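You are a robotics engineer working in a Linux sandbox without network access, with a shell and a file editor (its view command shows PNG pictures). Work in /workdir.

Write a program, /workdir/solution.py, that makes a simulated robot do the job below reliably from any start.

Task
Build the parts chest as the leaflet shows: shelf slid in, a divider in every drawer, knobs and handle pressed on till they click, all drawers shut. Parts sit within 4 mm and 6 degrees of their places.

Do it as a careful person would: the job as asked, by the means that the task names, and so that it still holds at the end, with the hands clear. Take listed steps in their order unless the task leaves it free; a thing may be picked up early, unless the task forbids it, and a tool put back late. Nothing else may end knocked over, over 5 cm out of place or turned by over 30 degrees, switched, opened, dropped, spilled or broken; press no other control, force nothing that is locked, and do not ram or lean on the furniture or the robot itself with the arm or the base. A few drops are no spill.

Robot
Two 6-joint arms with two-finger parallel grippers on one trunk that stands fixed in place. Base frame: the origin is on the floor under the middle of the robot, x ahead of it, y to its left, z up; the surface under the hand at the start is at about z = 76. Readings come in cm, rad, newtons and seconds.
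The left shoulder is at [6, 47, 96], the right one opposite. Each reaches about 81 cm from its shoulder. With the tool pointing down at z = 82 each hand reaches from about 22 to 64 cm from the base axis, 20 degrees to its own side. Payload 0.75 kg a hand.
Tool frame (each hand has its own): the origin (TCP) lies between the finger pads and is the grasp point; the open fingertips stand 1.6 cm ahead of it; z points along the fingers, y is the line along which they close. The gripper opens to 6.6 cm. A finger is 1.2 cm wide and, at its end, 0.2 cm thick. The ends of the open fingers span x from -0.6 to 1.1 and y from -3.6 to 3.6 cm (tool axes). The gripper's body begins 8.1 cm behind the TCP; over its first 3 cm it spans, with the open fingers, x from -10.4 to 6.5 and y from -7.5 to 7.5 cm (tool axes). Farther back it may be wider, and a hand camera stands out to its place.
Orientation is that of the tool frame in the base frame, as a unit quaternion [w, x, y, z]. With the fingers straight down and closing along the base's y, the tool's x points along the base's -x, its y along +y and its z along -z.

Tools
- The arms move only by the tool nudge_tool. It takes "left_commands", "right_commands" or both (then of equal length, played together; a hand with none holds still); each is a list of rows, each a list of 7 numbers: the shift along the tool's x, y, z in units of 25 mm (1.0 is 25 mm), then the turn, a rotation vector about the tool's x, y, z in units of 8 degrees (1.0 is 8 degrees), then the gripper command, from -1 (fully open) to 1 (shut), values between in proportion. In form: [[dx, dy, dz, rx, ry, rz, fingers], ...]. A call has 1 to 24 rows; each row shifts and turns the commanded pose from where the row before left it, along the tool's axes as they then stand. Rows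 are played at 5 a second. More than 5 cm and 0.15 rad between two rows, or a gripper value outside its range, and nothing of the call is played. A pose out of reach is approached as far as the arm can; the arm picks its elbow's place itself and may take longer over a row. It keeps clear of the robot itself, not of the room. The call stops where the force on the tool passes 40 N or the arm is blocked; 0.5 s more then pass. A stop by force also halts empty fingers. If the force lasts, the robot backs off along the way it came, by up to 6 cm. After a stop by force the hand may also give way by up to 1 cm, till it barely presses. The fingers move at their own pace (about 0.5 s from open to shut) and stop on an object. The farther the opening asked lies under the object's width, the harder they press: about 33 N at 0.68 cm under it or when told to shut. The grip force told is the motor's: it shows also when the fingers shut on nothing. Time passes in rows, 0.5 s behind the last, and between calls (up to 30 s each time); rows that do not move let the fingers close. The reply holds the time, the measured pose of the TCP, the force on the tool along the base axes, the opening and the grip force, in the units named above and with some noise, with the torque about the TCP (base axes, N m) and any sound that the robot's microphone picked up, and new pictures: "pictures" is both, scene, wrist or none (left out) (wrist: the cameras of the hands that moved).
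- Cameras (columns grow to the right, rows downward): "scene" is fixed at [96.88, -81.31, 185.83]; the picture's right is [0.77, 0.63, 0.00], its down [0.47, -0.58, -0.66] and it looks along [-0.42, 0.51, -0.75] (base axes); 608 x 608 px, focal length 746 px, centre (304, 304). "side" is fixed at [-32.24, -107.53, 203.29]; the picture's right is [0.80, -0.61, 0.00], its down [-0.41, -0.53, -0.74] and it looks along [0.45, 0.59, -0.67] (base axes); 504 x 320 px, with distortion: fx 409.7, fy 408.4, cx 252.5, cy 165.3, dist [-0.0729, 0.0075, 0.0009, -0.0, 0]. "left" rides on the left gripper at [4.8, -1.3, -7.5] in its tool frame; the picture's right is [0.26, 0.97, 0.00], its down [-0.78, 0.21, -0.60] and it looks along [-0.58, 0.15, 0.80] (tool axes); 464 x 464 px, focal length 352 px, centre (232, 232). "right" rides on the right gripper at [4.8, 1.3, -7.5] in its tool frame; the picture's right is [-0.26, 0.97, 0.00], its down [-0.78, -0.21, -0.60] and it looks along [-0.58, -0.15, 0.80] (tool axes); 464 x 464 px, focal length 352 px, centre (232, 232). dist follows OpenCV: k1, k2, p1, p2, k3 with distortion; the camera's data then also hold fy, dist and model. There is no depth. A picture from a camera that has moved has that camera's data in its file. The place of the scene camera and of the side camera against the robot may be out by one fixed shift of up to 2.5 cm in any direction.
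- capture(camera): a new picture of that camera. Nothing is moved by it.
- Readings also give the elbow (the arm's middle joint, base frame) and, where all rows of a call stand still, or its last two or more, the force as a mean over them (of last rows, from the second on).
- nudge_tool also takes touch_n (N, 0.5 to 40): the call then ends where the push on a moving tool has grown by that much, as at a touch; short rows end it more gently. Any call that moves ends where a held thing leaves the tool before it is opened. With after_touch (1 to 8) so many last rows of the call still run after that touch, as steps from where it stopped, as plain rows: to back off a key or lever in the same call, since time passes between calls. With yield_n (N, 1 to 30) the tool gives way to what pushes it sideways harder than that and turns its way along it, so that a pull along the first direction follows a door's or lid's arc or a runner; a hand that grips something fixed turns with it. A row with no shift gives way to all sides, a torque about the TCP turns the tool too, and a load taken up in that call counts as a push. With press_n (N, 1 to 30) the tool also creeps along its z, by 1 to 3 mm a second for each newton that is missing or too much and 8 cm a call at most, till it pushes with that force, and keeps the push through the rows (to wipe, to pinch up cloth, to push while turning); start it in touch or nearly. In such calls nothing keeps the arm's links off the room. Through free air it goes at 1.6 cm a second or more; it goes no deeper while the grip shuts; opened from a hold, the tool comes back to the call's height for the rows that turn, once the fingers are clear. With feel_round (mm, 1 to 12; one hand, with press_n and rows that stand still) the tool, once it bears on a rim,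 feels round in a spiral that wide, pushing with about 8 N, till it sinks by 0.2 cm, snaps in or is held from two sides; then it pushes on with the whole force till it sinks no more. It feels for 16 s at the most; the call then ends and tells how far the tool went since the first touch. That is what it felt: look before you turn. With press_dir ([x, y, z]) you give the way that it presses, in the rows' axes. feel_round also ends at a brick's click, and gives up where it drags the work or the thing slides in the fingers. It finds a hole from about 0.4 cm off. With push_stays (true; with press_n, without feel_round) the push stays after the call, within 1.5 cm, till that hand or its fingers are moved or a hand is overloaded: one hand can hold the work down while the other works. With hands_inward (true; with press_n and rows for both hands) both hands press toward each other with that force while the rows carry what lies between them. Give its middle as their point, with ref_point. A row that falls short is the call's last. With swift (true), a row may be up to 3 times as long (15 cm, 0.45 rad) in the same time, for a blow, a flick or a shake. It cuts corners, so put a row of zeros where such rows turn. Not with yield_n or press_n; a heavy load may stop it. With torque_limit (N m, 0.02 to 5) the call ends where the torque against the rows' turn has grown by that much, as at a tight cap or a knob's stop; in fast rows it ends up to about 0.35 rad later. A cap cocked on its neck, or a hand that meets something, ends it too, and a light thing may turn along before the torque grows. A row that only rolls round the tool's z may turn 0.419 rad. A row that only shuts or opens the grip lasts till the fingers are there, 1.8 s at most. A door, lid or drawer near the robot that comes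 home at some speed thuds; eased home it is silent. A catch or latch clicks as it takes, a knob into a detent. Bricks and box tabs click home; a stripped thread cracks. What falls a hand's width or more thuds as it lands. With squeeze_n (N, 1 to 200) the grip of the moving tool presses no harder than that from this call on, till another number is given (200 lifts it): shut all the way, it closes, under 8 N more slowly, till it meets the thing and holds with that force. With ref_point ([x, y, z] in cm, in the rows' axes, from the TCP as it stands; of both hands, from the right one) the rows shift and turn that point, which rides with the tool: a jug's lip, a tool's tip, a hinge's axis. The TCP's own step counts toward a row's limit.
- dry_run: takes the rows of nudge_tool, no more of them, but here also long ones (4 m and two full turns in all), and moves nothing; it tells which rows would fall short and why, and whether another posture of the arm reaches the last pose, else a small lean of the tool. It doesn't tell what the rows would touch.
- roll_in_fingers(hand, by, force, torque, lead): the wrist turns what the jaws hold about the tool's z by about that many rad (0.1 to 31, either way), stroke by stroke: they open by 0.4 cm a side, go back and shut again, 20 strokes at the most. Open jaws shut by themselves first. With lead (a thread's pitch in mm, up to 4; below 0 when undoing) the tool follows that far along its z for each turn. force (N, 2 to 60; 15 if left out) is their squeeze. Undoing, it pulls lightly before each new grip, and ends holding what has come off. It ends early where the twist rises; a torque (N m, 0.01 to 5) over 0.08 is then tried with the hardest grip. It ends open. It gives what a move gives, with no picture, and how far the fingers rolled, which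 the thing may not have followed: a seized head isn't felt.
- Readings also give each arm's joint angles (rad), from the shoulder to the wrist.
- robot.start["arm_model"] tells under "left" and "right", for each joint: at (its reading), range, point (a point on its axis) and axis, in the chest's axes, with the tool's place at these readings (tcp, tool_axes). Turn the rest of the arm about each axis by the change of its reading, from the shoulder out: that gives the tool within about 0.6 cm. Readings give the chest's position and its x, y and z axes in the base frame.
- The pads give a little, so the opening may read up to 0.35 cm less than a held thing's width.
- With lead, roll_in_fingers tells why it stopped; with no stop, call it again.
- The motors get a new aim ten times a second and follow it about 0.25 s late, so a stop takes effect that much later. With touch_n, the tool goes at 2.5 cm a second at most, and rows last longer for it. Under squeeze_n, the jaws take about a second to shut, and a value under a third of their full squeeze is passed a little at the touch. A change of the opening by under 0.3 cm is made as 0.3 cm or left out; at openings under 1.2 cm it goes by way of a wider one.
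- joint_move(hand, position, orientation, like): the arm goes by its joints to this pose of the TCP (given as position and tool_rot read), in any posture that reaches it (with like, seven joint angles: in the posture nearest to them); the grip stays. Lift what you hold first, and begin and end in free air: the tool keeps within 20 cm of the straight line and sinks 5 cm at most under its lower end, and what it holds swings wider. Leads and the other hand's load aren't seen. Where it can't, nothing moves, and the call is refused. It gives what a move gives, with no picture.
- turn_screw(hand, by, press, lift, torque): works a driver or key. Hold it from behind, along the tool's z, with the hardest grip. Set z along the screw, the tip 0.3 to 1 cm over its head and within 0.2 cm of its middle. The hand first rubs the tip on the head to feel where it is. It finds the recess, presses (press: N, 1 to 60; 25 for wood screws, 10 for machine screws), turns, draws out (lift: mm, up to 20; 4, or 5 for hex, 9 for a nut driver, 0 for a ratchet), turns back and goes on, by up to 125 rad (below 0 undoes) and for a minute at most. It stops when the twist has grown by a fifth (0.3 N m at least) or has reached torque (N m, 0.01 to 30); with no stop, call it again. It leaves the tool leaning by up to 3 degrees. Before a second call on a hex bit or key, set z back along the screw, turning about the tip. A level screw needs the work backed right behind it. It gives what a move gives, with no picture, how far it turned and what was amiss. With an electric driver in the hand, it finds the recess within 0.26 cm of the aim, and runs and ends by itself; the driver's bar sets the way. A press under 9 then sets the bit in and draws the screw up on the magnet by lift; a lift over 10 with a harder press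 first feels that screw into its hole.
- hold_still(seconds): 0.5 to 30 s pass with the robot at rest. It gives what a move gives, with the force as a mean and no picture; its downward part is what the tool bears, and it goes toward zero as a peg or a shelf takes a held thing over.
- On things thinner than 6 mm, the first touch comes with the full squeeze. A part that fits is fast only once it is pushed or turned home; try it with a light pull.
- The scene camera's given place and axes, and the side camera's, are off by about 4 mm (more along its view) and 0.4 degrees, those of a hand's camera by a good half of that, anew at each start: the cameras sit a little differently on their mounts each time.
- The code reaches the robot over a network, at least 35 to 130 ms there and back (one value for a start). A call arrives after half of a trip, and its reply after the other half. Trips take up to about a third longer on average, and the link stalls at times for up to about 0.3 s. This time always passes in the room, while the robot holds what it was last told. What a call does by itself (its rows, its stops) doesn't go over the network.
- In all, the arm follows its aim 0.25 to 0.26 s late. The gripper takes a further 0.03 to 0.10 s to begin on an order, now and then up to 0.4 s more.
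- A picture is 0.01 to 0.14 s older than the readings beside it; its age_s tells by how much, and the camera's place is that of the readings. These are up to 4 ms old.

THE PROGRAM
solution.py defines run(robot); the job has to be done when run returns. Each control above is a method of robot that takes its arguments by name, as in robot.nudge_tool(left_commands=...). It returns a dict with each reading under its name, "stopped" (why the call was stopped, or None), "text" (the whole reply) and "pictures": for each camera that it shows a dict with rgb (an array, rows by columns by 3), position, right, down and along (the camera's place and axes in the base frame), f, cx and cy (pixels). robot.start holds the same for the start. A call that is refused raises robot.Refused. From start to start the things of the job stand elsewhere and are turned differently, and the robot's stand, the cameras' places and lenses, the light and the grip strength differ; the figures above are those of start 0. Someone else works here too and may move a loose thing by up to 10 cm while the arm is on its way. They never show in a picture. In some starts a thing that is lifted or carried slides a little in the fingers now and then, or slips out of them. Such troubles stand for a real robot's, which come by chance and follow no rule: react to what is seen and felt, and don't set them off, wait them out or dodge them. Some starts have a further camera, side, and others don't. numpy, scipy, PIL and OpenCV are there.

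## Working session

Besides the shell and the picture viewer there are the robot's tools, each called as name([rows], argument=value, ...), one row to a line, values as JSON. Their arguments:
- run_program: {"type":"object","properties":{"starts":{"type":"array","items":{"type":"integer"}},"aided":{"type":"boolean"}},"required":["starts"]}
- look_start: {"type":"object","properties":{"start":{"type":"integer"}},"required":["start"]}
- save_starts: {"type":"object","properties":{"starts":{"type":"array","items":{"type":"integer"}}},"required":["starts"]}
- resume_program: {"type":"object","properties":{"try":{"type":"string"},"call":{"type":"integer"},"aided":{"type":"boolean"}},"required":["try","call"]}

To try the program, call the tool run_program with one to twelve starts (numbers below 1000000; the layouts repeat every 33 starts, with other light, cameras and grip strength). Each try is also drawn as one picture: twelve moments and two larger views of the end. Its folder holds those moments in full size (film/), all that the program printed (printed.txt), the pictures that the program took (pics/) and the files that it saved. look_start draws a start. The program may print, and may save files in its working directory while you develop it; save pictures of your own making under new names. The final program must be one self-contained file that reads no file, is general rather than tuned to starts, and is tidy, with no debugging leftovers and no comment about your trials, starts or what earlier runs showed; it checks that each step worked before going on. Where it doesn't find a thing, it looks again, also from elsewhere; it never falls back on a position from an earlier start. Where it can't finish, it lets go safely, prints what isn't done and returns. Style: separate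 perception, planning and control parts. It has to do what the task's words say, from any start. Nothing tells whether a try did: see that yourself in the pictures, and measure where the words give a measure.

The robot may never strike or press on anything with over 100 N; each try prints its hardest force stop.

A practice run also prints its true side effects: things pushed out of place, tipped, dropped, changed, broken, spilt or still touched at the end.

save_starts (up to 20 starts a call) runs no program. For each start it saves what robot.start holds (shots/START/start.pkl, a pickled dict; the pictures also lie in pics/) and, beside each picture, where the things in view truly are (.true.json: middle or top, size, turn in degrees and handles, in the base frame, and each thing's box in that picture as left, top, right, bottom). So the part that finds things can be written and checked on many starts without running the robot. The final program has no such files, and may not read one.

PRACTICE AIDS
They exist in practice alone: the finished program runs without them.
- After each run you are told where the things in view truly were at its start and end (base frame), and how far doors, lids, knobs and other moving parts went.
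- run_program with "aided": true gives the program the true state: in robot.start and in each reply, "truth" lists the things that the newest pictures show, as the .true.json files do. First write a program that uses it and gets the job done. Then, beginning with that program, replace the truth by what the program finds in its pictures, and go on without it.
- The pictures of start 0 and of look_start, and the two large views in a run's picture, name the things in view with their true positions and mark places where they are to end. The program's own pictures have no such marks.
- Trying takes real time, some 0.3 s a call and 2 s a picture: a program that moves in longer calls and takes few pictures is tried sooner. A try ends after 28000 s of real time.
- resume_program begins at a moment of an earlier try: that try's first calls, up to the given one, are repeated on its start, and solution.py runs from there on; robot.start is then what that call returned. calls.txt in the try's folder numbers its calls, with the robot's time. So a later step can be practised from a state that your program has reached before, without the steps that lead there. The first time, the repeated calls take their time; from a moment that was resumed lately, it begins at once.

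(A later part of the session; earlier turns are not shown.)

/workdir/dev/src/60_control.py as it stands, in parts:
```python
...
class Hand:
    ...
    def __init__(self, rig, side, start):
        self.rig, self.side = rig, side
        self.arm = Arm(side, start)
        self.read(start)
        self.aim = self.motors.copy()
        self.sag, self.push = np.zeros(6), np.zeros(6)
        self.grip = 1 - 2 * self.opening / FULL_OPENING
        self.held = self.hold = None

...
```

run_program(starts=[11,15,16,17,18,19,20,21,22,23], aided=true)

```text
start 11: the program ran to its end; ended at 427 s after 250 calls; force stops 0; side effects: none; picture: runs/017_start11/film.png
truly, at the start (base frame, cm): chest case middle [59.9, -9.0, 81.3], turned -87.0 degrees; ribbed shelf middle [66.8, -37.7, 78.3], turned -71.0 degrees; small steel drawer middle [47.4, 35.4, 77.8], turned -87.0 degrees; drawer divider middle [52.6, -29.1, 78.4], turned -87.0 degrees; small steel drawer middle [43.8, 23.4, 77.8], turned -73.0 degrees; drawer divider middle [52.8, -32.3, 78.4], turned -87.0 degrees; small steel drawer middle [45.9, 11.5, 77.8], turned -62.0 degrees; drawer divider middle [53.0, -35.5, 78.4], turned -87.0 degrees; small steel drawer middle [69.3, 30.3, 77.8], turned -118.0 degrees; drawer divider middle [53.2, -38.7, 78.4], turned -87.0 degrees; small steel drawer middle [57.7, 26.5, 77.8], turned -91.0 degrees; drawer divider middle [53.3, -41.9, 78.4], turned -87.0 degrees; small steel drawer middle [58.2, 11.9, 77.8], turned -60.0 degrees; drawer divider middle [53.5, -45.1, 78.4], turned -87.0 degrees; red knob middle [47.6, -2.7, 76.8], turned 94.0 degrees; red knob middle [40.9, 3.9, 76.8], turned -134.0 degrees
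truly, at the end (base frame, cm): chest case middle [59.9, -9.0, 81.3], turned -87.0 degrees; ribbed shelf middle [66.9, -37.9, 78.3], turned -70.0 degrees; small steel drawer middle [47.4, 35.4, 77.8], turned -87.0 degrees; drawer divider middle [52.7, -29.2, 78.4], turned -87.0 degrees; small steel drawer middle [43.7, 23.5, 77.8], turned -72.0 degrees; drawer divider middle [52.8, -32.4, 78.4], turned -87.0 degrees; small steel drawer middle [45.8, 11.3, 77.8], turned -62.0 degrees; drawer divider middle [53.1, -35.6, 78.4], turned -88.0 degrees; small steel drawer middle [69.6, 30.3, 77.8], turned -118.0 degrees; drawer divider middle [53.2, -38.8, 78.4], turned -87.0 degrees; small steel drawer middle [57.6, 26.5, 77.8], turned -90.0 degrees; drawer divider middle [53.3, -42.0, 78.4], turned -87.0 degrees; small steel drawer middle [58.1, 12.0, 77.8], turned -59.0 degrees; drawer divider middle [53.5, -45.2, 78.4], turned -87.0 degrees; red knob middle [47.8, -2.4, 76.9], turned 98.0 degrees; red knob middle [41.4, 3.9, 76.9], turned 22.0 degrees
18 5knL1.8 9knL1.6 15knL1.6

start 15: the program ran to its end; ended at 389 s after 227 calls; force stops 0; side effects: none; picture: runs/017_start15/film.png
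truly, at the start (base frame, cm): chest case middle [57.7, -2.6, 81.3], turned -80.0 degrees; ribbed shelf middle [71.7, -29.3, 77.9], turned 31.0 degrees; small steel drawer middle [45.4, 33.5, 77.8], turned -70.0 degrees; drawer divider middle [53.0, -28.4, 78.4], turned -97.0 degrees; small steel drawer middle [42.6, 23.9, 77.8], turned -82.0 degrees; drawer divider middle [52.6, -31.6, 78.4], turned -97.0 degrees; small steel drawer middle [42.1, 15.5, 77.8], turned -76.0 degrees; drawer divider middle [52.2, -34.8, 78.4], turned -97.0 degrees; small steel drawer middle [56.4, 34.2, 77.8], turned -80.0 degrees; drawer divider middle [51.8, -38.0, 78.4], turned -97.0 degrees; small steel drawer middle [58.3, 24.4, 77.8], turned -103.0 degrees; drawer divider middle [51.4, -41.1, 78.4], turned -97.0 degrees; small steel drawer middle [59.9, 11.9, 77.8], turned -74.0 degrees; drawer divider middle [51.0, -44.3, 78.4], turned -97.0 degrees; red knob middle [57.7, -17.7, 76.8], turned -132.0 degrees; red knob middle [45.0, -16.4, 76.8], turned -115.0 degrees
truly, at the end (base frame, cm): chest case middle [57.7, -2.6, 81.3], turned -80.0 degrees; ribbed shelf middle [71.7, -29.3, 77.9], turned 31.0 degrees; small steel drawer middle [45.5, 33.4, 77.8], turned -70.0 degrees; drawer divider middle [53.1, -28.6, 78.4], turned -98.0 degrees; small steel drawer middle [42.7, 23.8, 77.8], turned -82.0 degrees; drawer divider middle [52.6, -31.8, 78.4], turned -98.0 degrees; small steel drawer middle [42.1, 15.5, 77.8], turned -76.0 degrees; drawer divider middle [52.3, -35.4, 79.3], turned -98.0 degrees; small steel drawer middle [56.4, 34.2, 77.8], turned -80.0 degrees; drawer divider middle [51.9, -38.1, 78.4], turned -98.0 degrees; small steel drawer middle [58.5,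 24.3, 77.8], turned -103.0 degrees; drawer divider middle [51.6, -41.3, 78.4], turned -98.0 degrees; small steel drawer middle [59.9, 11.9, 77.8], turned -74.0 degrees; drawer divider middle [51.1, -44.5, 78.4], turned -98.0 degrees; red knob middle [57.7, -17.7, 76.8], turned -132.0 degrees; red knob middle [45.0, -16.4, 76.8], turned -114.0 degrees
18 1knL1.7 5knL1.6 12knL1.8 17knL1.8

start 16: the program ran to its end; ended at 453 s after 244 calls; force stops 0; side effects: none; picture: runs/017_start16/film.png
truly, at the start (base frame, cm): chest case middle [55.6, 2.2, 81.3], turned -103.0 degrees; ribbed shelf middle [72.1, -19.8, 77.9], turned 174.0 degrees; small steel drawer middle [43.2, 41.4, 77.8], turned -72.0 degrees; drawer divider middle [54.8, -13.8, 78.4], turned -95.0 degrees; small steel drawer middle [45.9, 32.7, 77.8], turned -89.0 degrees; drawer divider middle [54.5, -17.0, 78.4], turned -95.0 degrees; small steel drawer middle [46.2, 23.4, 77.8], turned -88.0 degrees; drawer divider middle [54.2, -20.1, 78.4], turned -95.0 degrees; small steel drawer middle [67.4, 43.4, 77.8], turned -92.0 degrees; drawer divider middle [53.9, -23.3, 78.4], turned -95.0 degrees; small steel drawer middle [57.2, 35.0, 77.8], turned -100.0 degrees; drawer divider middle [53.6, -26.5, 78.4], turned -95.0 degrees; small steel drawer middle [57.4, 19.4, 77.8], turned -96.0 degrees; drawer divider middle [53.3, -29.7, 78.4], turned -95.0 degrees; red knob middle [56.4, -40.1, 76.8], turned -102.0 degrees; red knob middle [45.7, 1.6, 76.9], turned -56.0 degrees
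truly, at the end (base frame, cm): chest case middle [55.6, 2.2, 81.3], turned -103.0 degrees; ribbed shelf middle [72.1, -19.8, 77.9], turned 174.0 degrees; small steel drawer middle [43.2, 41.4, 77.8], turned -71.0 degrees; drawer divider middle [54.8, -14.4, 78.4], turned -97.0 degrees; small steel drawer middle [45.8, 32.6, 77.8], turned -89.0 degrees; drawer divider middle [54.4, -17.5, 78.4], turned -96.0 degrees; small steel drawer middle [46.3, 23.4, 77.8], turned -88.0 degrees; drawer divider middle [54.4, -19.4, 78.1], turned -94.0 degrees; small steel drawer middle [67.3, 43.3, 77.8], turned -93.0 degrees; drawer divider middle [54.1, -22.6, 78.1], turned -93.0 degrees; small steel drawer middle [57.2, 34.9, 77.8], turned -100.0 degrees; drawer divider middle [53.3, -27.1, 78.4], turned -96.0 degrees; small steel drawer middle [57.3, 19.5, 77.8], turned -96.0 degrees; drawer divider middle [53.4, -29.0, 78.1], turned 50.0 degrees; red knob middle [56.5, -39.9, 76.9], turned -67.0 degrees; red knob middle [45.5, 1.5, 76.9], turned -141.0 degrees
18 1knL1.8 12knL1.6 17knL1.8

start 17: the program ran to its end; ended at 447 s after 267 calls; force stops 0; side effects: none; picture: runs/017_start17/film.png
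truly, at the start (base frame, cm): chest case middle [53.1, -6.0, 81.3], turned 100.0 degrees; ribbed shelf middle [67.4, -30.9, 77.8], turned -106.0 degrees; small steel drawer middle [44.4, 29.8, 77.8], turned -79.0 degrees; drawer divider middle [52.2, -25.5, 78.4], turned -90.0 degrees; small steel drawer middle [44.2, 21.2, 77.8], turned -89.0 degrees; drawer divider middle [52.2, -28.7, 78.4], turned -90.0 degrees; small steel drawer middle [44.1, 11.2, 77.8], turned -118.0 degrees; drawer divider middle [52.2, -31.9, 78.4], turned -90.0 degrees; small steel drawer middle [57.8, 31.9, 77.8], turned -68.0 degrees; drawer divider middle [52.2, -35.1, 78.4], turned -90.0 degrees; small steel drawer middle [59.8, 22.9, 77.8], turned -84.0 degrees; drawer divider middle [52.2, -38.3, 78.4], turned -90.0 degrees; small steel drawer middle [59.5, 14.6, 77.8], turned -81.0 degrees; drawer divider middle [52.2, -41.5, 78.4], turned -90.0 degrees; red knob middle [58.0, -20.8, 76.8], turned 176.0 degrees; red knob middle [47.0, -27.6, 76.8], turned -122.0 degrees
truly, at the end (base frame, cm): chest case middle [53.1, -6.0, 81.3], turned 100.0 degrees; ribbed shelf middle [67.5, -31.0, 77.7], turned -106.0 degrees; small steel drawer middle [44.5, 29.7, 77.8], turned -80.0 degrees; drawer divider middle [52.6, -25.4, 78.4], turned -90.0 degrees; small steel drawer middle [44.3, 21.0, 77.8], turned -89.0 degrees; drawer divider middle [52.2, -28.7, 78.4], turned -90.0 degrees; small steel drawer middle [44.0, 11.2, 77.8], turned -119.0 degrees; drawer divider middle [52.4, -31.9, 78.4], turned -90.0 degrees; small steel drawer middle [57.7, 31.9, 77.8], turned -68.0 degrees; drawer divider middle [52.1, -35.0, 78.4], turned -90.0 degrees; small steel drawer middle [60.4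, 25.6, 78.6], turned -25.0 degrees; drawer divider middle [52.1, -38.2, 78.4], turned -90.0 degrees; small steel drawer middle [59.6, 14.5, 77.8], turned -81.0 degrees; drawer divider middle [52.1, -41.4, 78.4], turned -90.0 degrees; red knob middle [57.9, -20.8, 76.8], turned 176.0 degrees; red knob middle [46.9, -27.5, 76.8], turned -122.0 degrees
17 4F 9knL0.5 9knC2.1 9knC2.4 12knL1.7 15knL1.5

start 18: the program ran to its end; ended at 372 s after 224 calls; force stops 0; side effects: none; picture: runs/017_start18/film.png
truly, at the start (base frame, cm): chest case middle [50.7, 6.1, 81.3], turned 94.0 degrees; ribbed shelf middle [68.1, -33.2, 77.9], turned 93.0 degrees; small steel drawer middle [45.3, 44.3, 77.8], turned -102.0 degrees; drawer divider middle [52.6, -13.9, 78.4], turned -88.0 degrees; small steel drawer middle [42.1, 34.1, 77.8], turned -86.0 degrees; drawer divider middle [52.7, -17.1, 78.4], turned -88.0 degrees; small steel drawer middle [41.8, 21.1, 77.8], turned -75.0 degrees; drawer divider middle [52.8, -20.3, 78.4], turned -88.0 degrees; small steel drawer middle [70.9, 42.3, 77.8], turned -114.0 degrees; drawer divider middle [52.9, -23.5, 78.4], turned -88.0 degrees; small steel drawer middle [56.5, 29.8, 77.8], turned -89.0 degrees; drawer divider middle [53.0, -26.7, 78.4], turned -88.0 degrees; small steel drawer middle [52.5, 19.6, 77.8], turned -92.0 degrees; drawer divider middle [53.1, -29.9, 78.4], turned -88.0 degrees; red knob middle [58.6, 6.8, 76.8], turned -81.0 degrees; red knob middle [48.9, -39.3, 76.9], turned 4.0 degrees
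truly, at the end (base frame, cm): chest case middle [50.7, 6.1, 81.3], turned 94.0 degrees; ribbed shelf middle [68.1, -33.1, 77.9], turned 93.0 degrees; small steel drawer middle [45.2, 44.3, 77.8], turned -102.0 degrees; drawer divider middle [52.7, -13.9, 78.4], turned -89.0 degrees; small steel drawer middle [42.0, 34.1, 77.8], turned -86.0 degrees; drawer divider middle [52.7, -17.1, 78.4], turned -89.0 degrees; small steel drawer middle [41.9, 21.1, 77.8], turned -74.0 degrees; drawer divider middle [52.8, -20.3, 78.4], turned -89.0 degrees; small steel drawer middle [70.9, 42.3, 77.8], turned -114.0 degrees; drawer divider middle [53.1, -23.5, 78.4], turned -89.0 degrees; small steel drawer middle [56.5, 29.7, 77.8], turned -89.0 degrees; drawer divider middle [52.8, -26.8, 78.4], turned -89.0 degrees; small steel drawer middle [52.5, 19.6, 77.8], turned -92.0 degrees; drawer divider middle [53.1, -30.0, 78.4], turned -89.0 degrees; red knob middle [58.6, 6.8, 76.8], turned -81.0 degrees; red knob middle [48.8, -39.3, 76.8], turned -72.0 degrees
18 4F 5knL1.6 9knL1.3 12F 15knL1.3

start 19: the program ran to its end; ended at 159 s after 73 calls; force stops 0; side effects: chest handle is still touched; picture: runs/017_start19/film.png
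truly, at the start (base frame, cm): chest case middle [56.3, 4.3, 81.3], turned -114.0 degrees; ribbed shelf middle [70.8, -24.8, 77.8], turned 138.0 degrees; small steel drawer middle [42.2, 43.3, 77.8], turned -88.0 degrees; drawer divider middle [54.7, -12.7, 78.4], turned -98.0 degrees; small steel drawer middle [47.1, 31.4, 77.8], turned -98.0 degrees; drawer divider middle [54.2, -15.9, 78.4], turned -98.0 degrees; small steel drawer middle [41.8, 16.1, 77.8], turned -76.0 degrees; drawer divider middle [53.8, -19.1, 78.4], turned -98.0 degrees; small steel drawer middle [53.3, 40.2, 77.8], turned -85.0 degrees; drawer divider middle [53.3, -22.2, 78.4], turned -98.0 degrees; small steel drawer middle [58.9, 30.8, 77.8], turned -80.0 degrees; drawer divider middle [52.9, -25.4, 78.4], turned -98.0 degrees; small steel drawer middle [55.1, 20.0, 77.8], turned -87.0 degrees; drawer divider middle [52.4, -28.6, 78.4], turned -98.0 degrees; red knob middle [46.1, -45.3, 76.8], turned -89.0 degrees; red knob middle [37.8, -24.5, 76.8], turned -127.0 degrees
truly, at the end (base frame, cm): chest case middle [56.3, 4.3, 81.3], turned -114.0 degrees; ribbed shelf middle [70.8, -24.8, 77.8], turned 138.0 degrees; small steel drawer middle [42.2, 43.3, 77.8], turned -88.0 degrees; drawer divider middle [54.6, -13.0, 78.4], turned -98.0 degrees; small steel drawer middle [47.1, 31.4, 77.8], turned -98.0 degrees; drawer divider middle [54.2, -16.2, 78.4], turned -98.0 degrees; small steel drawer middle [41.8, 16.1, 77.8], turned -76.0 degrees; drawer divider middle [53.7, -19.3, 78.4], turned -98.0 degrees; small steel drawer middle [53.3, 40.2, 77.8], turned -85.0 degrees; drawer divider middle [53.2, -22.5, 78.4], turned -98.0 degrees; small steel drawer middle [58.9,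 30.8, 77.8], turned -80.0 degrees; drawer divider middle [52.8, -25.7, 78.4], turned -98.0 degrees; small steel drawer middle [55.5, 19.9, 77.8], turned -87.0 degrees; drawer divider middle [52.7, -27.5, 78.1], turned -96.0 degrees; red knob middle [46.1, -45.3, 76.8], turned -89.0 degrees; red knob middle [37.8, -24.5, 76.8], turned -127.0 degrees
TypeError: 'NoneType' object is not subscriptable

start 20: the program ran to its end; ended at 0 s after 1 calls; force stops 0; side effects: none; picture: runs/017_start20/film.png
truly, at the start (base frame, cm): chest case middle [52.3, -23.3, 81.3], turned 89.0 degrees; ribbed shelf middle [63.1, -46.1, 78.3], turned -97.0 degrees; small steel drawer middle [46.6, 24.2, 77.8], turned -85.0 degrees; drawer divider middle [53.1, -36.2, 78.4], turned -99.0 degrees; small steel drawer middle [41.6, 11.0, 77.8], turned -91.0 degrees; drawer divider middle [52.6, -39.3, 78.4], turned -99.0 degrees; small steel drawer middle [46.2, 3.6, 77.8], turned -93.0 degrees; drawer divider middle [52.1, -42.5, 78.4], turned -99.0 degrees; small steel drawer middle [70.7, 21.7, 77.8], turned -114.0 degrees; drawer divider middle [51.6, -45.6, 78.4], turned -99.0 degrees; small steel drawer middle [56.8, 15.9, 77.8], turned -73.0 degrees; drawer divider middle [51.1, -48.8, 78.4], turned -99.0 degrees; small steel drawer middle [57.4, 4.1, 77.8], turned -108.0 degrees; drawer divider middle [50.5, -52.0, 78.4], turned -99.0 degrees; red knob middle [50.2, -63.9, 76.8], turned -106.0 degrees; red knob middle [43.1, -27.4, 76.8], turned 157.0 degrees
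truly, at the end (base frame, cm): chest case middle [52.3, -23.3, 81.3], turned 89.0 degrees; ribbed shelf middle [63.1, -46.1, 78.3], turned -97.0 degrees; small steel drawer middle [46.6, 24.2, 77.8], turned -85.0 degrees; drawer divider middle [53.1, -36.2, 78.4], turned -99.0 degrees; small steel drawer middle [41.6, 11.0, 77.8], turned -91.0 degrees; drawer divider middle [52.6, -39.3, 78.4], turned -99.0 degrees; small steel drawer middle [46.2, 3.6, 77.8], turned -93.0 degrees; drawer divider middle [52.1, -42.5, 78.4], turned -99.0 degrees; small steel drawer middle [70.7, 21.7, 77.8], turned -114.0 degrees; drawer divider middle [51.6, -45.6, 78.4], turned -99.0 degrees; small steel drawer middle [56.8, 15.9, 77.8], turned -73.0 degrees; drawer divider middle [51.1, -48.8, 78.4], turned -99.0 degrees; small steel drawer middle [57.4, 4.1, 77.8], turned -108.0 degrees; drawer divider middle [50.5, -52.0, 78.4], turned -99.0 degrees; red knob middle [50.2, -63.9, 76.8], turned -106.0 degrees; red knob middle [43.1, -27.4, 76.8], turned 157.0 degrees
Refused: -1.0030303030303034 is not a number from -1 to 1

start 21: the program ran to its end; ended at 381 s after 223 calls; force stops 0; side effects: none; picture: runs/017_start21/film.png
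truly, at the start (base frame, cm): chest case middle [59.7, 8.1, 81.3], turned -10.0 degrees; ribbed shelf middle [76.9, -28.9, 77.7], turned -111.0 degrees; small steel drawer middle [51.3, 38.2, 77.8], turned -83.0 degrees; drawer divider middle [55.3, -18.8, 78.4], turned -75.0 degrees; small steel drawer middle [53.1, 29.4, 77.8], turned -93.0 degrees; drawer divider middle [56.1, -21.9, 78.4], turned -75.0 degrees; small steel drawer middle [47.4, 19.4, 77.8], turned -110.0 degrees; drawer divider middle [56.9, -24.9, 78.4], turned -75.0 degrees; small steel drawer middle [63.2, 37.8, 77.8], turned -70.0 degrees; drawer divider middle [57.8, -28.0, 78.4], turned -75.0 degrees; small steel drawer middle [64.8, 28.0, 77.8], turned -96.0 degrees; drawer divider middle [58.6, -31.1, 78.4], turned -75.0 degrees; small steel drawer middle [62.4, 19.3, 77.8], turned -78.0 degrees; drawer divider middle [59.5, -34.2, 78.4], turned -75.0 degrees; red knob middle [54.1, -8.3, 76.8], turned 164.0 degrees; red knob middle [59.5, -3.9, 76.8], turned -110.0 degrees
truly, at the end (base frame, cm): chest case middle [59.7, 8.1, 81.3], turned -10.0 degrees; ribbed shelf middle [77.3, -29.0, 77.7], turned -113.0 degrees; small steel drawer middle [51.2, 38.3, 77.8], turned -84.0 degrees; drawer divider middle [55.4, -18.7, 78.4], turned -75.0 degrees; small steel drawer middle [53.1, 29.4, 77.8], turned -93.0 degrees; drawer divider middle [56.2, -21.8, 78.4], turned -75.0 degrees; small steel drawer middle [47.3, 19.3, 77.8], turned -110.0 degrees; drawer divider middle [57.6, -24.6, 79.6], turned -75.0 degrees; small steel drawer middle [63.6, 37.5, 77.8], turned -70.0 degrees; drawer divider middle [58.2, -27.9, 78.4], turned -75.0 degrees; small steel drawer middle [72.5,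 25.9, 77.8], turned -98.0 degrees; drawer divider middle [58.7, -31.1, 78.4], turned -75.0 degrees; small steel drawer middle [62.4, 19.3, 77.8], turned -78.0 degrees; drawer divider middle [59.5, -34.2, 78.4], turned -75.0 degrees; red knob middle [53.2, -8.4, 76.8], turned 175.0 degrees; red knob middle [59.5, -3.9, 76.8], turned -110.0 degrees
18 1knL1.3 4F 7shL0.4 7shC0.5 7shC0.4 12knL1.7 17knL1.4

start 22: the program ran to its end; ended at 393 s after 232 calls; force stops 0; side effects: none; picture: runs/017_start22/film.png
truly, at the start (base frame, cm): chest case middle [55.6, -6.9, 81.3], turned 5.0 degrees; ribbed shelf middle [67.4, -56.3, 78.0], turned 84.0 degrees; small steel drawer middle [42.1, 23.0, 77.8], turned -67.0 degrees; drawer divider middle [51.5, -30.8, 78.4], turned -91.0 degrees; small steel drawer middle [42.6, 9.9, 77.8], turned -89.0 degrees; drawer divider middle [51.4, -34.0, 78.4], turned -91.0 degrees; small steel drawer middle [45.1, 2.8, 77.8], turned -93.0 degrees; drawer divider middle [51.4, -37.2, 78.4], turned -91.0 degrees; small steel drawer middle [65.7, 23.0, 77.8], turned -67.0 degrees; drawer divider middle [51.3, -40.4, 78.4], turned -91.0 degrees; small steel drawer middle [63.9, 10.7, 77.8], turned -87.0 degrees; drawer divider middle [51.3, -43.6, 78.4], turned -91.0 degrees; small steel drawer middle [60.8, 3.1, 77.8], turned -94.0 degrees; drawer divider middle [51.2, -46.8, 78.4], turned -91.0 degrees; red knob middle [58.9, -59.5, 76.8], turned 80.0 degrees; red knob middle [42.3, -60.0, 76.9], turned -48.0 degrees
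truly, at the end (base frame, cm): chest case middle [55.6, -6.9, 81.3], turned 5.0 degrees; ribbed shelf middle [67.6, -56.1, 78.0], turned 85.0 degrees; small steel drawer middle [42.1, 23.0, 77.8], turned -67.0 degrees; drawer divider middle [51.6, -30.9, 78.4], turned -91.0 degrees; small steel drawer middle [42.6, 10.4, 77.8], turned -92.0 degrees; drawer divider middle [51.5, -34.1, 78.4], turned -91.0 degrees; small steel drawer middle [45.1, 2.9, 77.8], turned -93.0 degrees; drawer divider middle [51.5, -37.3, 78.4], turned -92.0 degrees; small steel drawer middle [66.0, 22.9, 77.8], turned -67.0 degrees; drawer divider middle [51.3, -40.5, 78.4], turned -91.0 degrees; small steel drawer middle [63.9, 10.7, 77.8], turned -87.0 degrees; drawer divider middle [51.5, -44.0, 79.2], turned -92.0 degrees; small steel drawer middle [60.8, 3.1, 77.8], turned -94.0 degrees; drawer divider middle [51.1, -46.9, 78.4], turned -92.0 degrees; red knob middle [58.7, -59.5, 76.8], turned 80.0 degrees; red knob middle [42.2, -60.2, 76.9], turned -132.0 degrees
18 1knL1.5 9knL1.6 12knL1.6 17knL1.6

start 23: the program ran to its end; ended at 387 s after 223 calls; force stops 0; side effects: none; picture: runs/017_start23/film.png
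truly, at the start (base frame, cm): chest case middle [57.2, -4.6, 81.3], turned 77.0 degrees; ribbed shelf middle [66.5, -35.0, 78.3], turned -100.0 degrees; small steel drawer middle [47.9, 29.1, 77.8], turned -99.0 degrees; drawer divider middle [53.5, -27.2, 78.4], turned -89.0 degrees; small steel drawer middle [45.6, 21.2, 77.8], turned -93.0 degrees; drawer divider middle [53.5, -30.4, 78.4], turned -89.0 degrees; small steel drawer middle [41.3, 7.9, 77.8], turned -94.0 degrees; drawer divider middle [53.6, -33.6, 78.4], turned -89.0 degrees; small steel drawer middle [60.0, 32.3, 77.8], turned -86.0 degrees; drawer divider middle [53.6, -36.8, 78.4], turned -89.0 degrees; small steel drawer middle [61.2, 23.9, 77.8], turned -89.0 degrees; drawer divider middle [53.7, -40.0, 78.4], turned -89.0 degrees; small steel drawer middle [60.0, 12.0, 77.8], turned -124.0 degrees; drawer divider middle [53.8, -43.2, 78.4], turned -89.0 degrees; red knob middle [37.4, -30.3, 76.8], turned 171.0 degrees; red knob middle [64.0, -21.6, 76.8], turned 147.0 degrees
truly, at the end (base frame, cm): chest case middle [57.2, -4.6, 81.3], turned 77.0 degrees; ribbed shelf middle [66.5, -35.0, 78.3], turned -100.0 degrees; small steel drawer middle [47.9, 29.1, 77.8], turned -99.0 degrees; drawer divider middle [53.6, -27.5, 78.4], turned -90.0 degrees; small steel drawer middle [45.6, 21.2, 77.8], turned -93.0 degrees; drawer divider middle [53.6, -30.6, 78.4], turned -90.0 degrees; small steel drawer middle [41.4, 7.8, 77.8], turned -94.0 degrees; drawer divider middle [53.9, -33.9, 78.4], turned -90.0 degrees; small steel drawer middle [60.0, 32.2, 77.8], turned -85.0 degrees; drawer divider middle [53.7, -37.0, 78.4], turned -90.0 degrees; small steel drawer middle [61.3, 23.8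, 77.8], turned -88.0 degrees; drawer divider middle [53.9, -40.3, 78.4], turned -90.0 degrees; small steel drawer middle [60.2, 11.9, 77.8], turned -124.0 degrees; drawer divider middle [53.7, -43.5, 78.4], turned -90.0 degrees; red knob middle [37.5, -30.1, 76.8], turned 171.0 degrees; red knob middle [64.0, -21.5, 76.8], turned 148.0 degrees
18 5knL1.8 7F 14F 15knL1.4 16F 17knL1.4
```

```bash
cd /workdir/dev; sed -i 's/self.grip = 1 - 2 \* self.opening \/ FULL_OPENING/self.set_opening(self.opening)/' src/60_control.py; for s in 17 18 21 23; do echo == $s; grep -h -B3 -A1 "FAIL" ../runs/017_start$s/log.txt | grep -v "at grip\|^--" | sed 's/  */ /g;s/\[ /[/g' | cut -c1-150; done; echo; grep -h "^\[[0-9]*\] [LC] drawer" ../runs/017_start*/log.txt | awk '{gsub(/[\[\]]/," "); d=sqrt($4*$4+$5*$5+$6*$6); if(d>0.25)n++; t[$7]++} END{print NR,n; for(k in t) print k,t[k]}'; grep -h "measure" ../runs/017_start*/log.txt | awk '{print $3,$(NF-1)}' | sort -k1,1 -k2,2n | awk '{a[$1]=a[$1]" "$2; n[$1]++} END{for(k in a) print k,n[k],substr(a[k],1,70)}'
```

```text
== 17
[70] measure drawer [60.22 22.64 75.95 5.35 0.3 ] [-0.17 0.01 -0.05 0.08 0.29 -0.22] 0.77 73
[79] closed left p [60.5 22.59 78.69] aim [60.6 22.42 79.36] F [2.2 -1. -0.6] open 2.89 32.9 None
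[79] FAIL missed the drawer
[82] AFTER [60.22 22.64 75.95] {'name': 'small steel drawer', 'centre': [60.1, 26.2, 78.6], 'size': [5.2, 3.6, 8.4], 'yaw': -12.0, 'tilt': 90, 'foot_t
== 18
[45] C divider [0.1 -0.1 -0. ] 1 -88.0 0.08 33.2 None []
[46] C divider [0.1 -0.1 -0. ] 1 -88.0 0.08 32.9 None []
[50] TAKE 4 drawer left [1. 0. 1.4] 0 40
[50] FAIL no clear path for the left hand
[53] AFTER [70.93 42.23 76. ] {'name': 'small steel drawer', 'centre': [70.9, 42.3, 77.8], 'size': [5.2, 3.6, 8.4], 'yaw': -114.0, 'tilt': 90, 'foot_t
[153] C drawer [-0. 0. -0.] 90 -89.0 5.09 33.0 None []
[157] TAKE 12 knob right [-0.59 0. -0.28] 0 40
[158] measure knob [55.01 -38.02 76.09 -3.27 0.05] [0.13 -1.01 -0.71 0.04 -0.04 -84.31] 0.79 36
[158] FAIL the right hand cannot reach [53.2 -37.9 78.8]
[161] AFTER [55.01 -38.02 76.09] {'name': 'red knob', 'centre': [48.8, -39.3, 76.8], 'size': [1.7, 1.7, 2.4], 'yaw': -72.0, 'tilt': 92, 'foot_top_z': 
== 21
[46] C divider [-0. 0. 0.] 1 -75.0 0.08 32.4 None []
[50] TAKE 4 drawer left [0.5 0. 1.4] 0 20
[52] measure drawer [63.24 27.59 76.08 -7.76 0.02] [-0.39 -0.82 0.08 0.02 0.01 -2.31] 0.28 73
[52] FAIL the drawer is not where it was
[55] AFTER [63.7 28.37 76. ] {'name': 'small steel drawer', 'centre': [72.5, 25.9, 77.8], 'size': [5.2, 3.6, 8.4], 'yaw': -98.0, 'tilt': 90, 'foot_top
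== 23
[85] C divider [-0. -0. -0.] 1 -89.0 0.1 29.9 None []
[89] TAKE 7 shelf left [0. -2.79 0.27] 0 0
[92] measure shelf [46.65 23.61 78.24 -15.41 10.3 ] [-0.2 -0.03 0.13 -0.79 -0.55 -1.26] 0.31 35
[92] FAIL the shelf is not where it was
[95] AFTER [46.87 23.6 78.15] {'name': 'ribbed shelf', 'centre': [66.5, -35.0, 78.3], 'size': [16.4, 8.4, 1.5], 'yaw': -100.0, 'tilt': 21, 'foot_top_z
[185] C divider [-0. -0. -0.] 0 -90.0 0.1 30.1 None []
[189] TAKE 14 drawer right [-2.6 0. 1.4] 0 25
[190] measure drawer [64.49 -39.82 76.03 78.97 0.03] [0.12 -0.34 0.03 0.02 0.02 0.8 ] 0.44 74
[190] FAIL the drawer is not where it was
[193] AFTER [64.14 -39.87 76. ] {'name': 'small steel drawer', 'centre': [60.2, 11.9, 77.8], 'size': [5.2, 3.6, 8.4], 'yaw': -124.0, 'tilt': 90, 'foot
[202] L knob [0.4 0. -1.4] 92 171.0 1.54 29.9 None []
[206] TAKE 16 drawer right [2.6 0. 1.4] 180 42
[208] measure drawer [66.21 -31.06 75.95 -102.56 0.09] [-0.62 0.28 -0.05 -0.09 0.02 0.28] 0.42 74
[208] FAIL the drawer is not where it was
[211] AFTER [65.8 -31.6 76. ] {'name': 'small steel drawer', 'centre': [60.2, 11.9, 77.8], 'size': [5.2, 3.6, 8.4], 'yaw': -124.0, 'tilt': 90, 'foot_t

117 
89 22
90 76
91 19
divider 33  0.84 0.86 0.87 0.88 0.9 0.91 0.94 0.95 0.95 0.95 0.95 0.95 0.96 0.96 
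shelf 6  0.31 0.75 0.79 0.87 0.91 0.92
knob 41  0.79 0.85 0.93 0.93 0.94 0.94 0.94 0.94 0.95 0.96 0.96 0.96 0.96 0.97
drawer 43  0.28 0.42 0.44 0.61 0.65 0.67 0.67 0.68 0.69 0.7 0.7 0.7 0.71 0.72 0.
handle 1  0.71
```

```bash
cd /workdir/dev && wc -l src/*
```

```text
    15 src/00_head.py
   122 src/10_geometry.py
   124 src/20_kinematics.py
   182 src/25_shapes.py
   189 src/30_views.py
   198 src/40_edges.py
   235 src/45_finding.py
   112 src/50_world.py
    50 src/52_grips.py
   161 src/55_routes.py
   123 src/57_fittings.py
   168 src/60_control.py
   164 src/70_skills.py
   127 src/75_docking.py
   229 src/80_job.py
  2199 total
```

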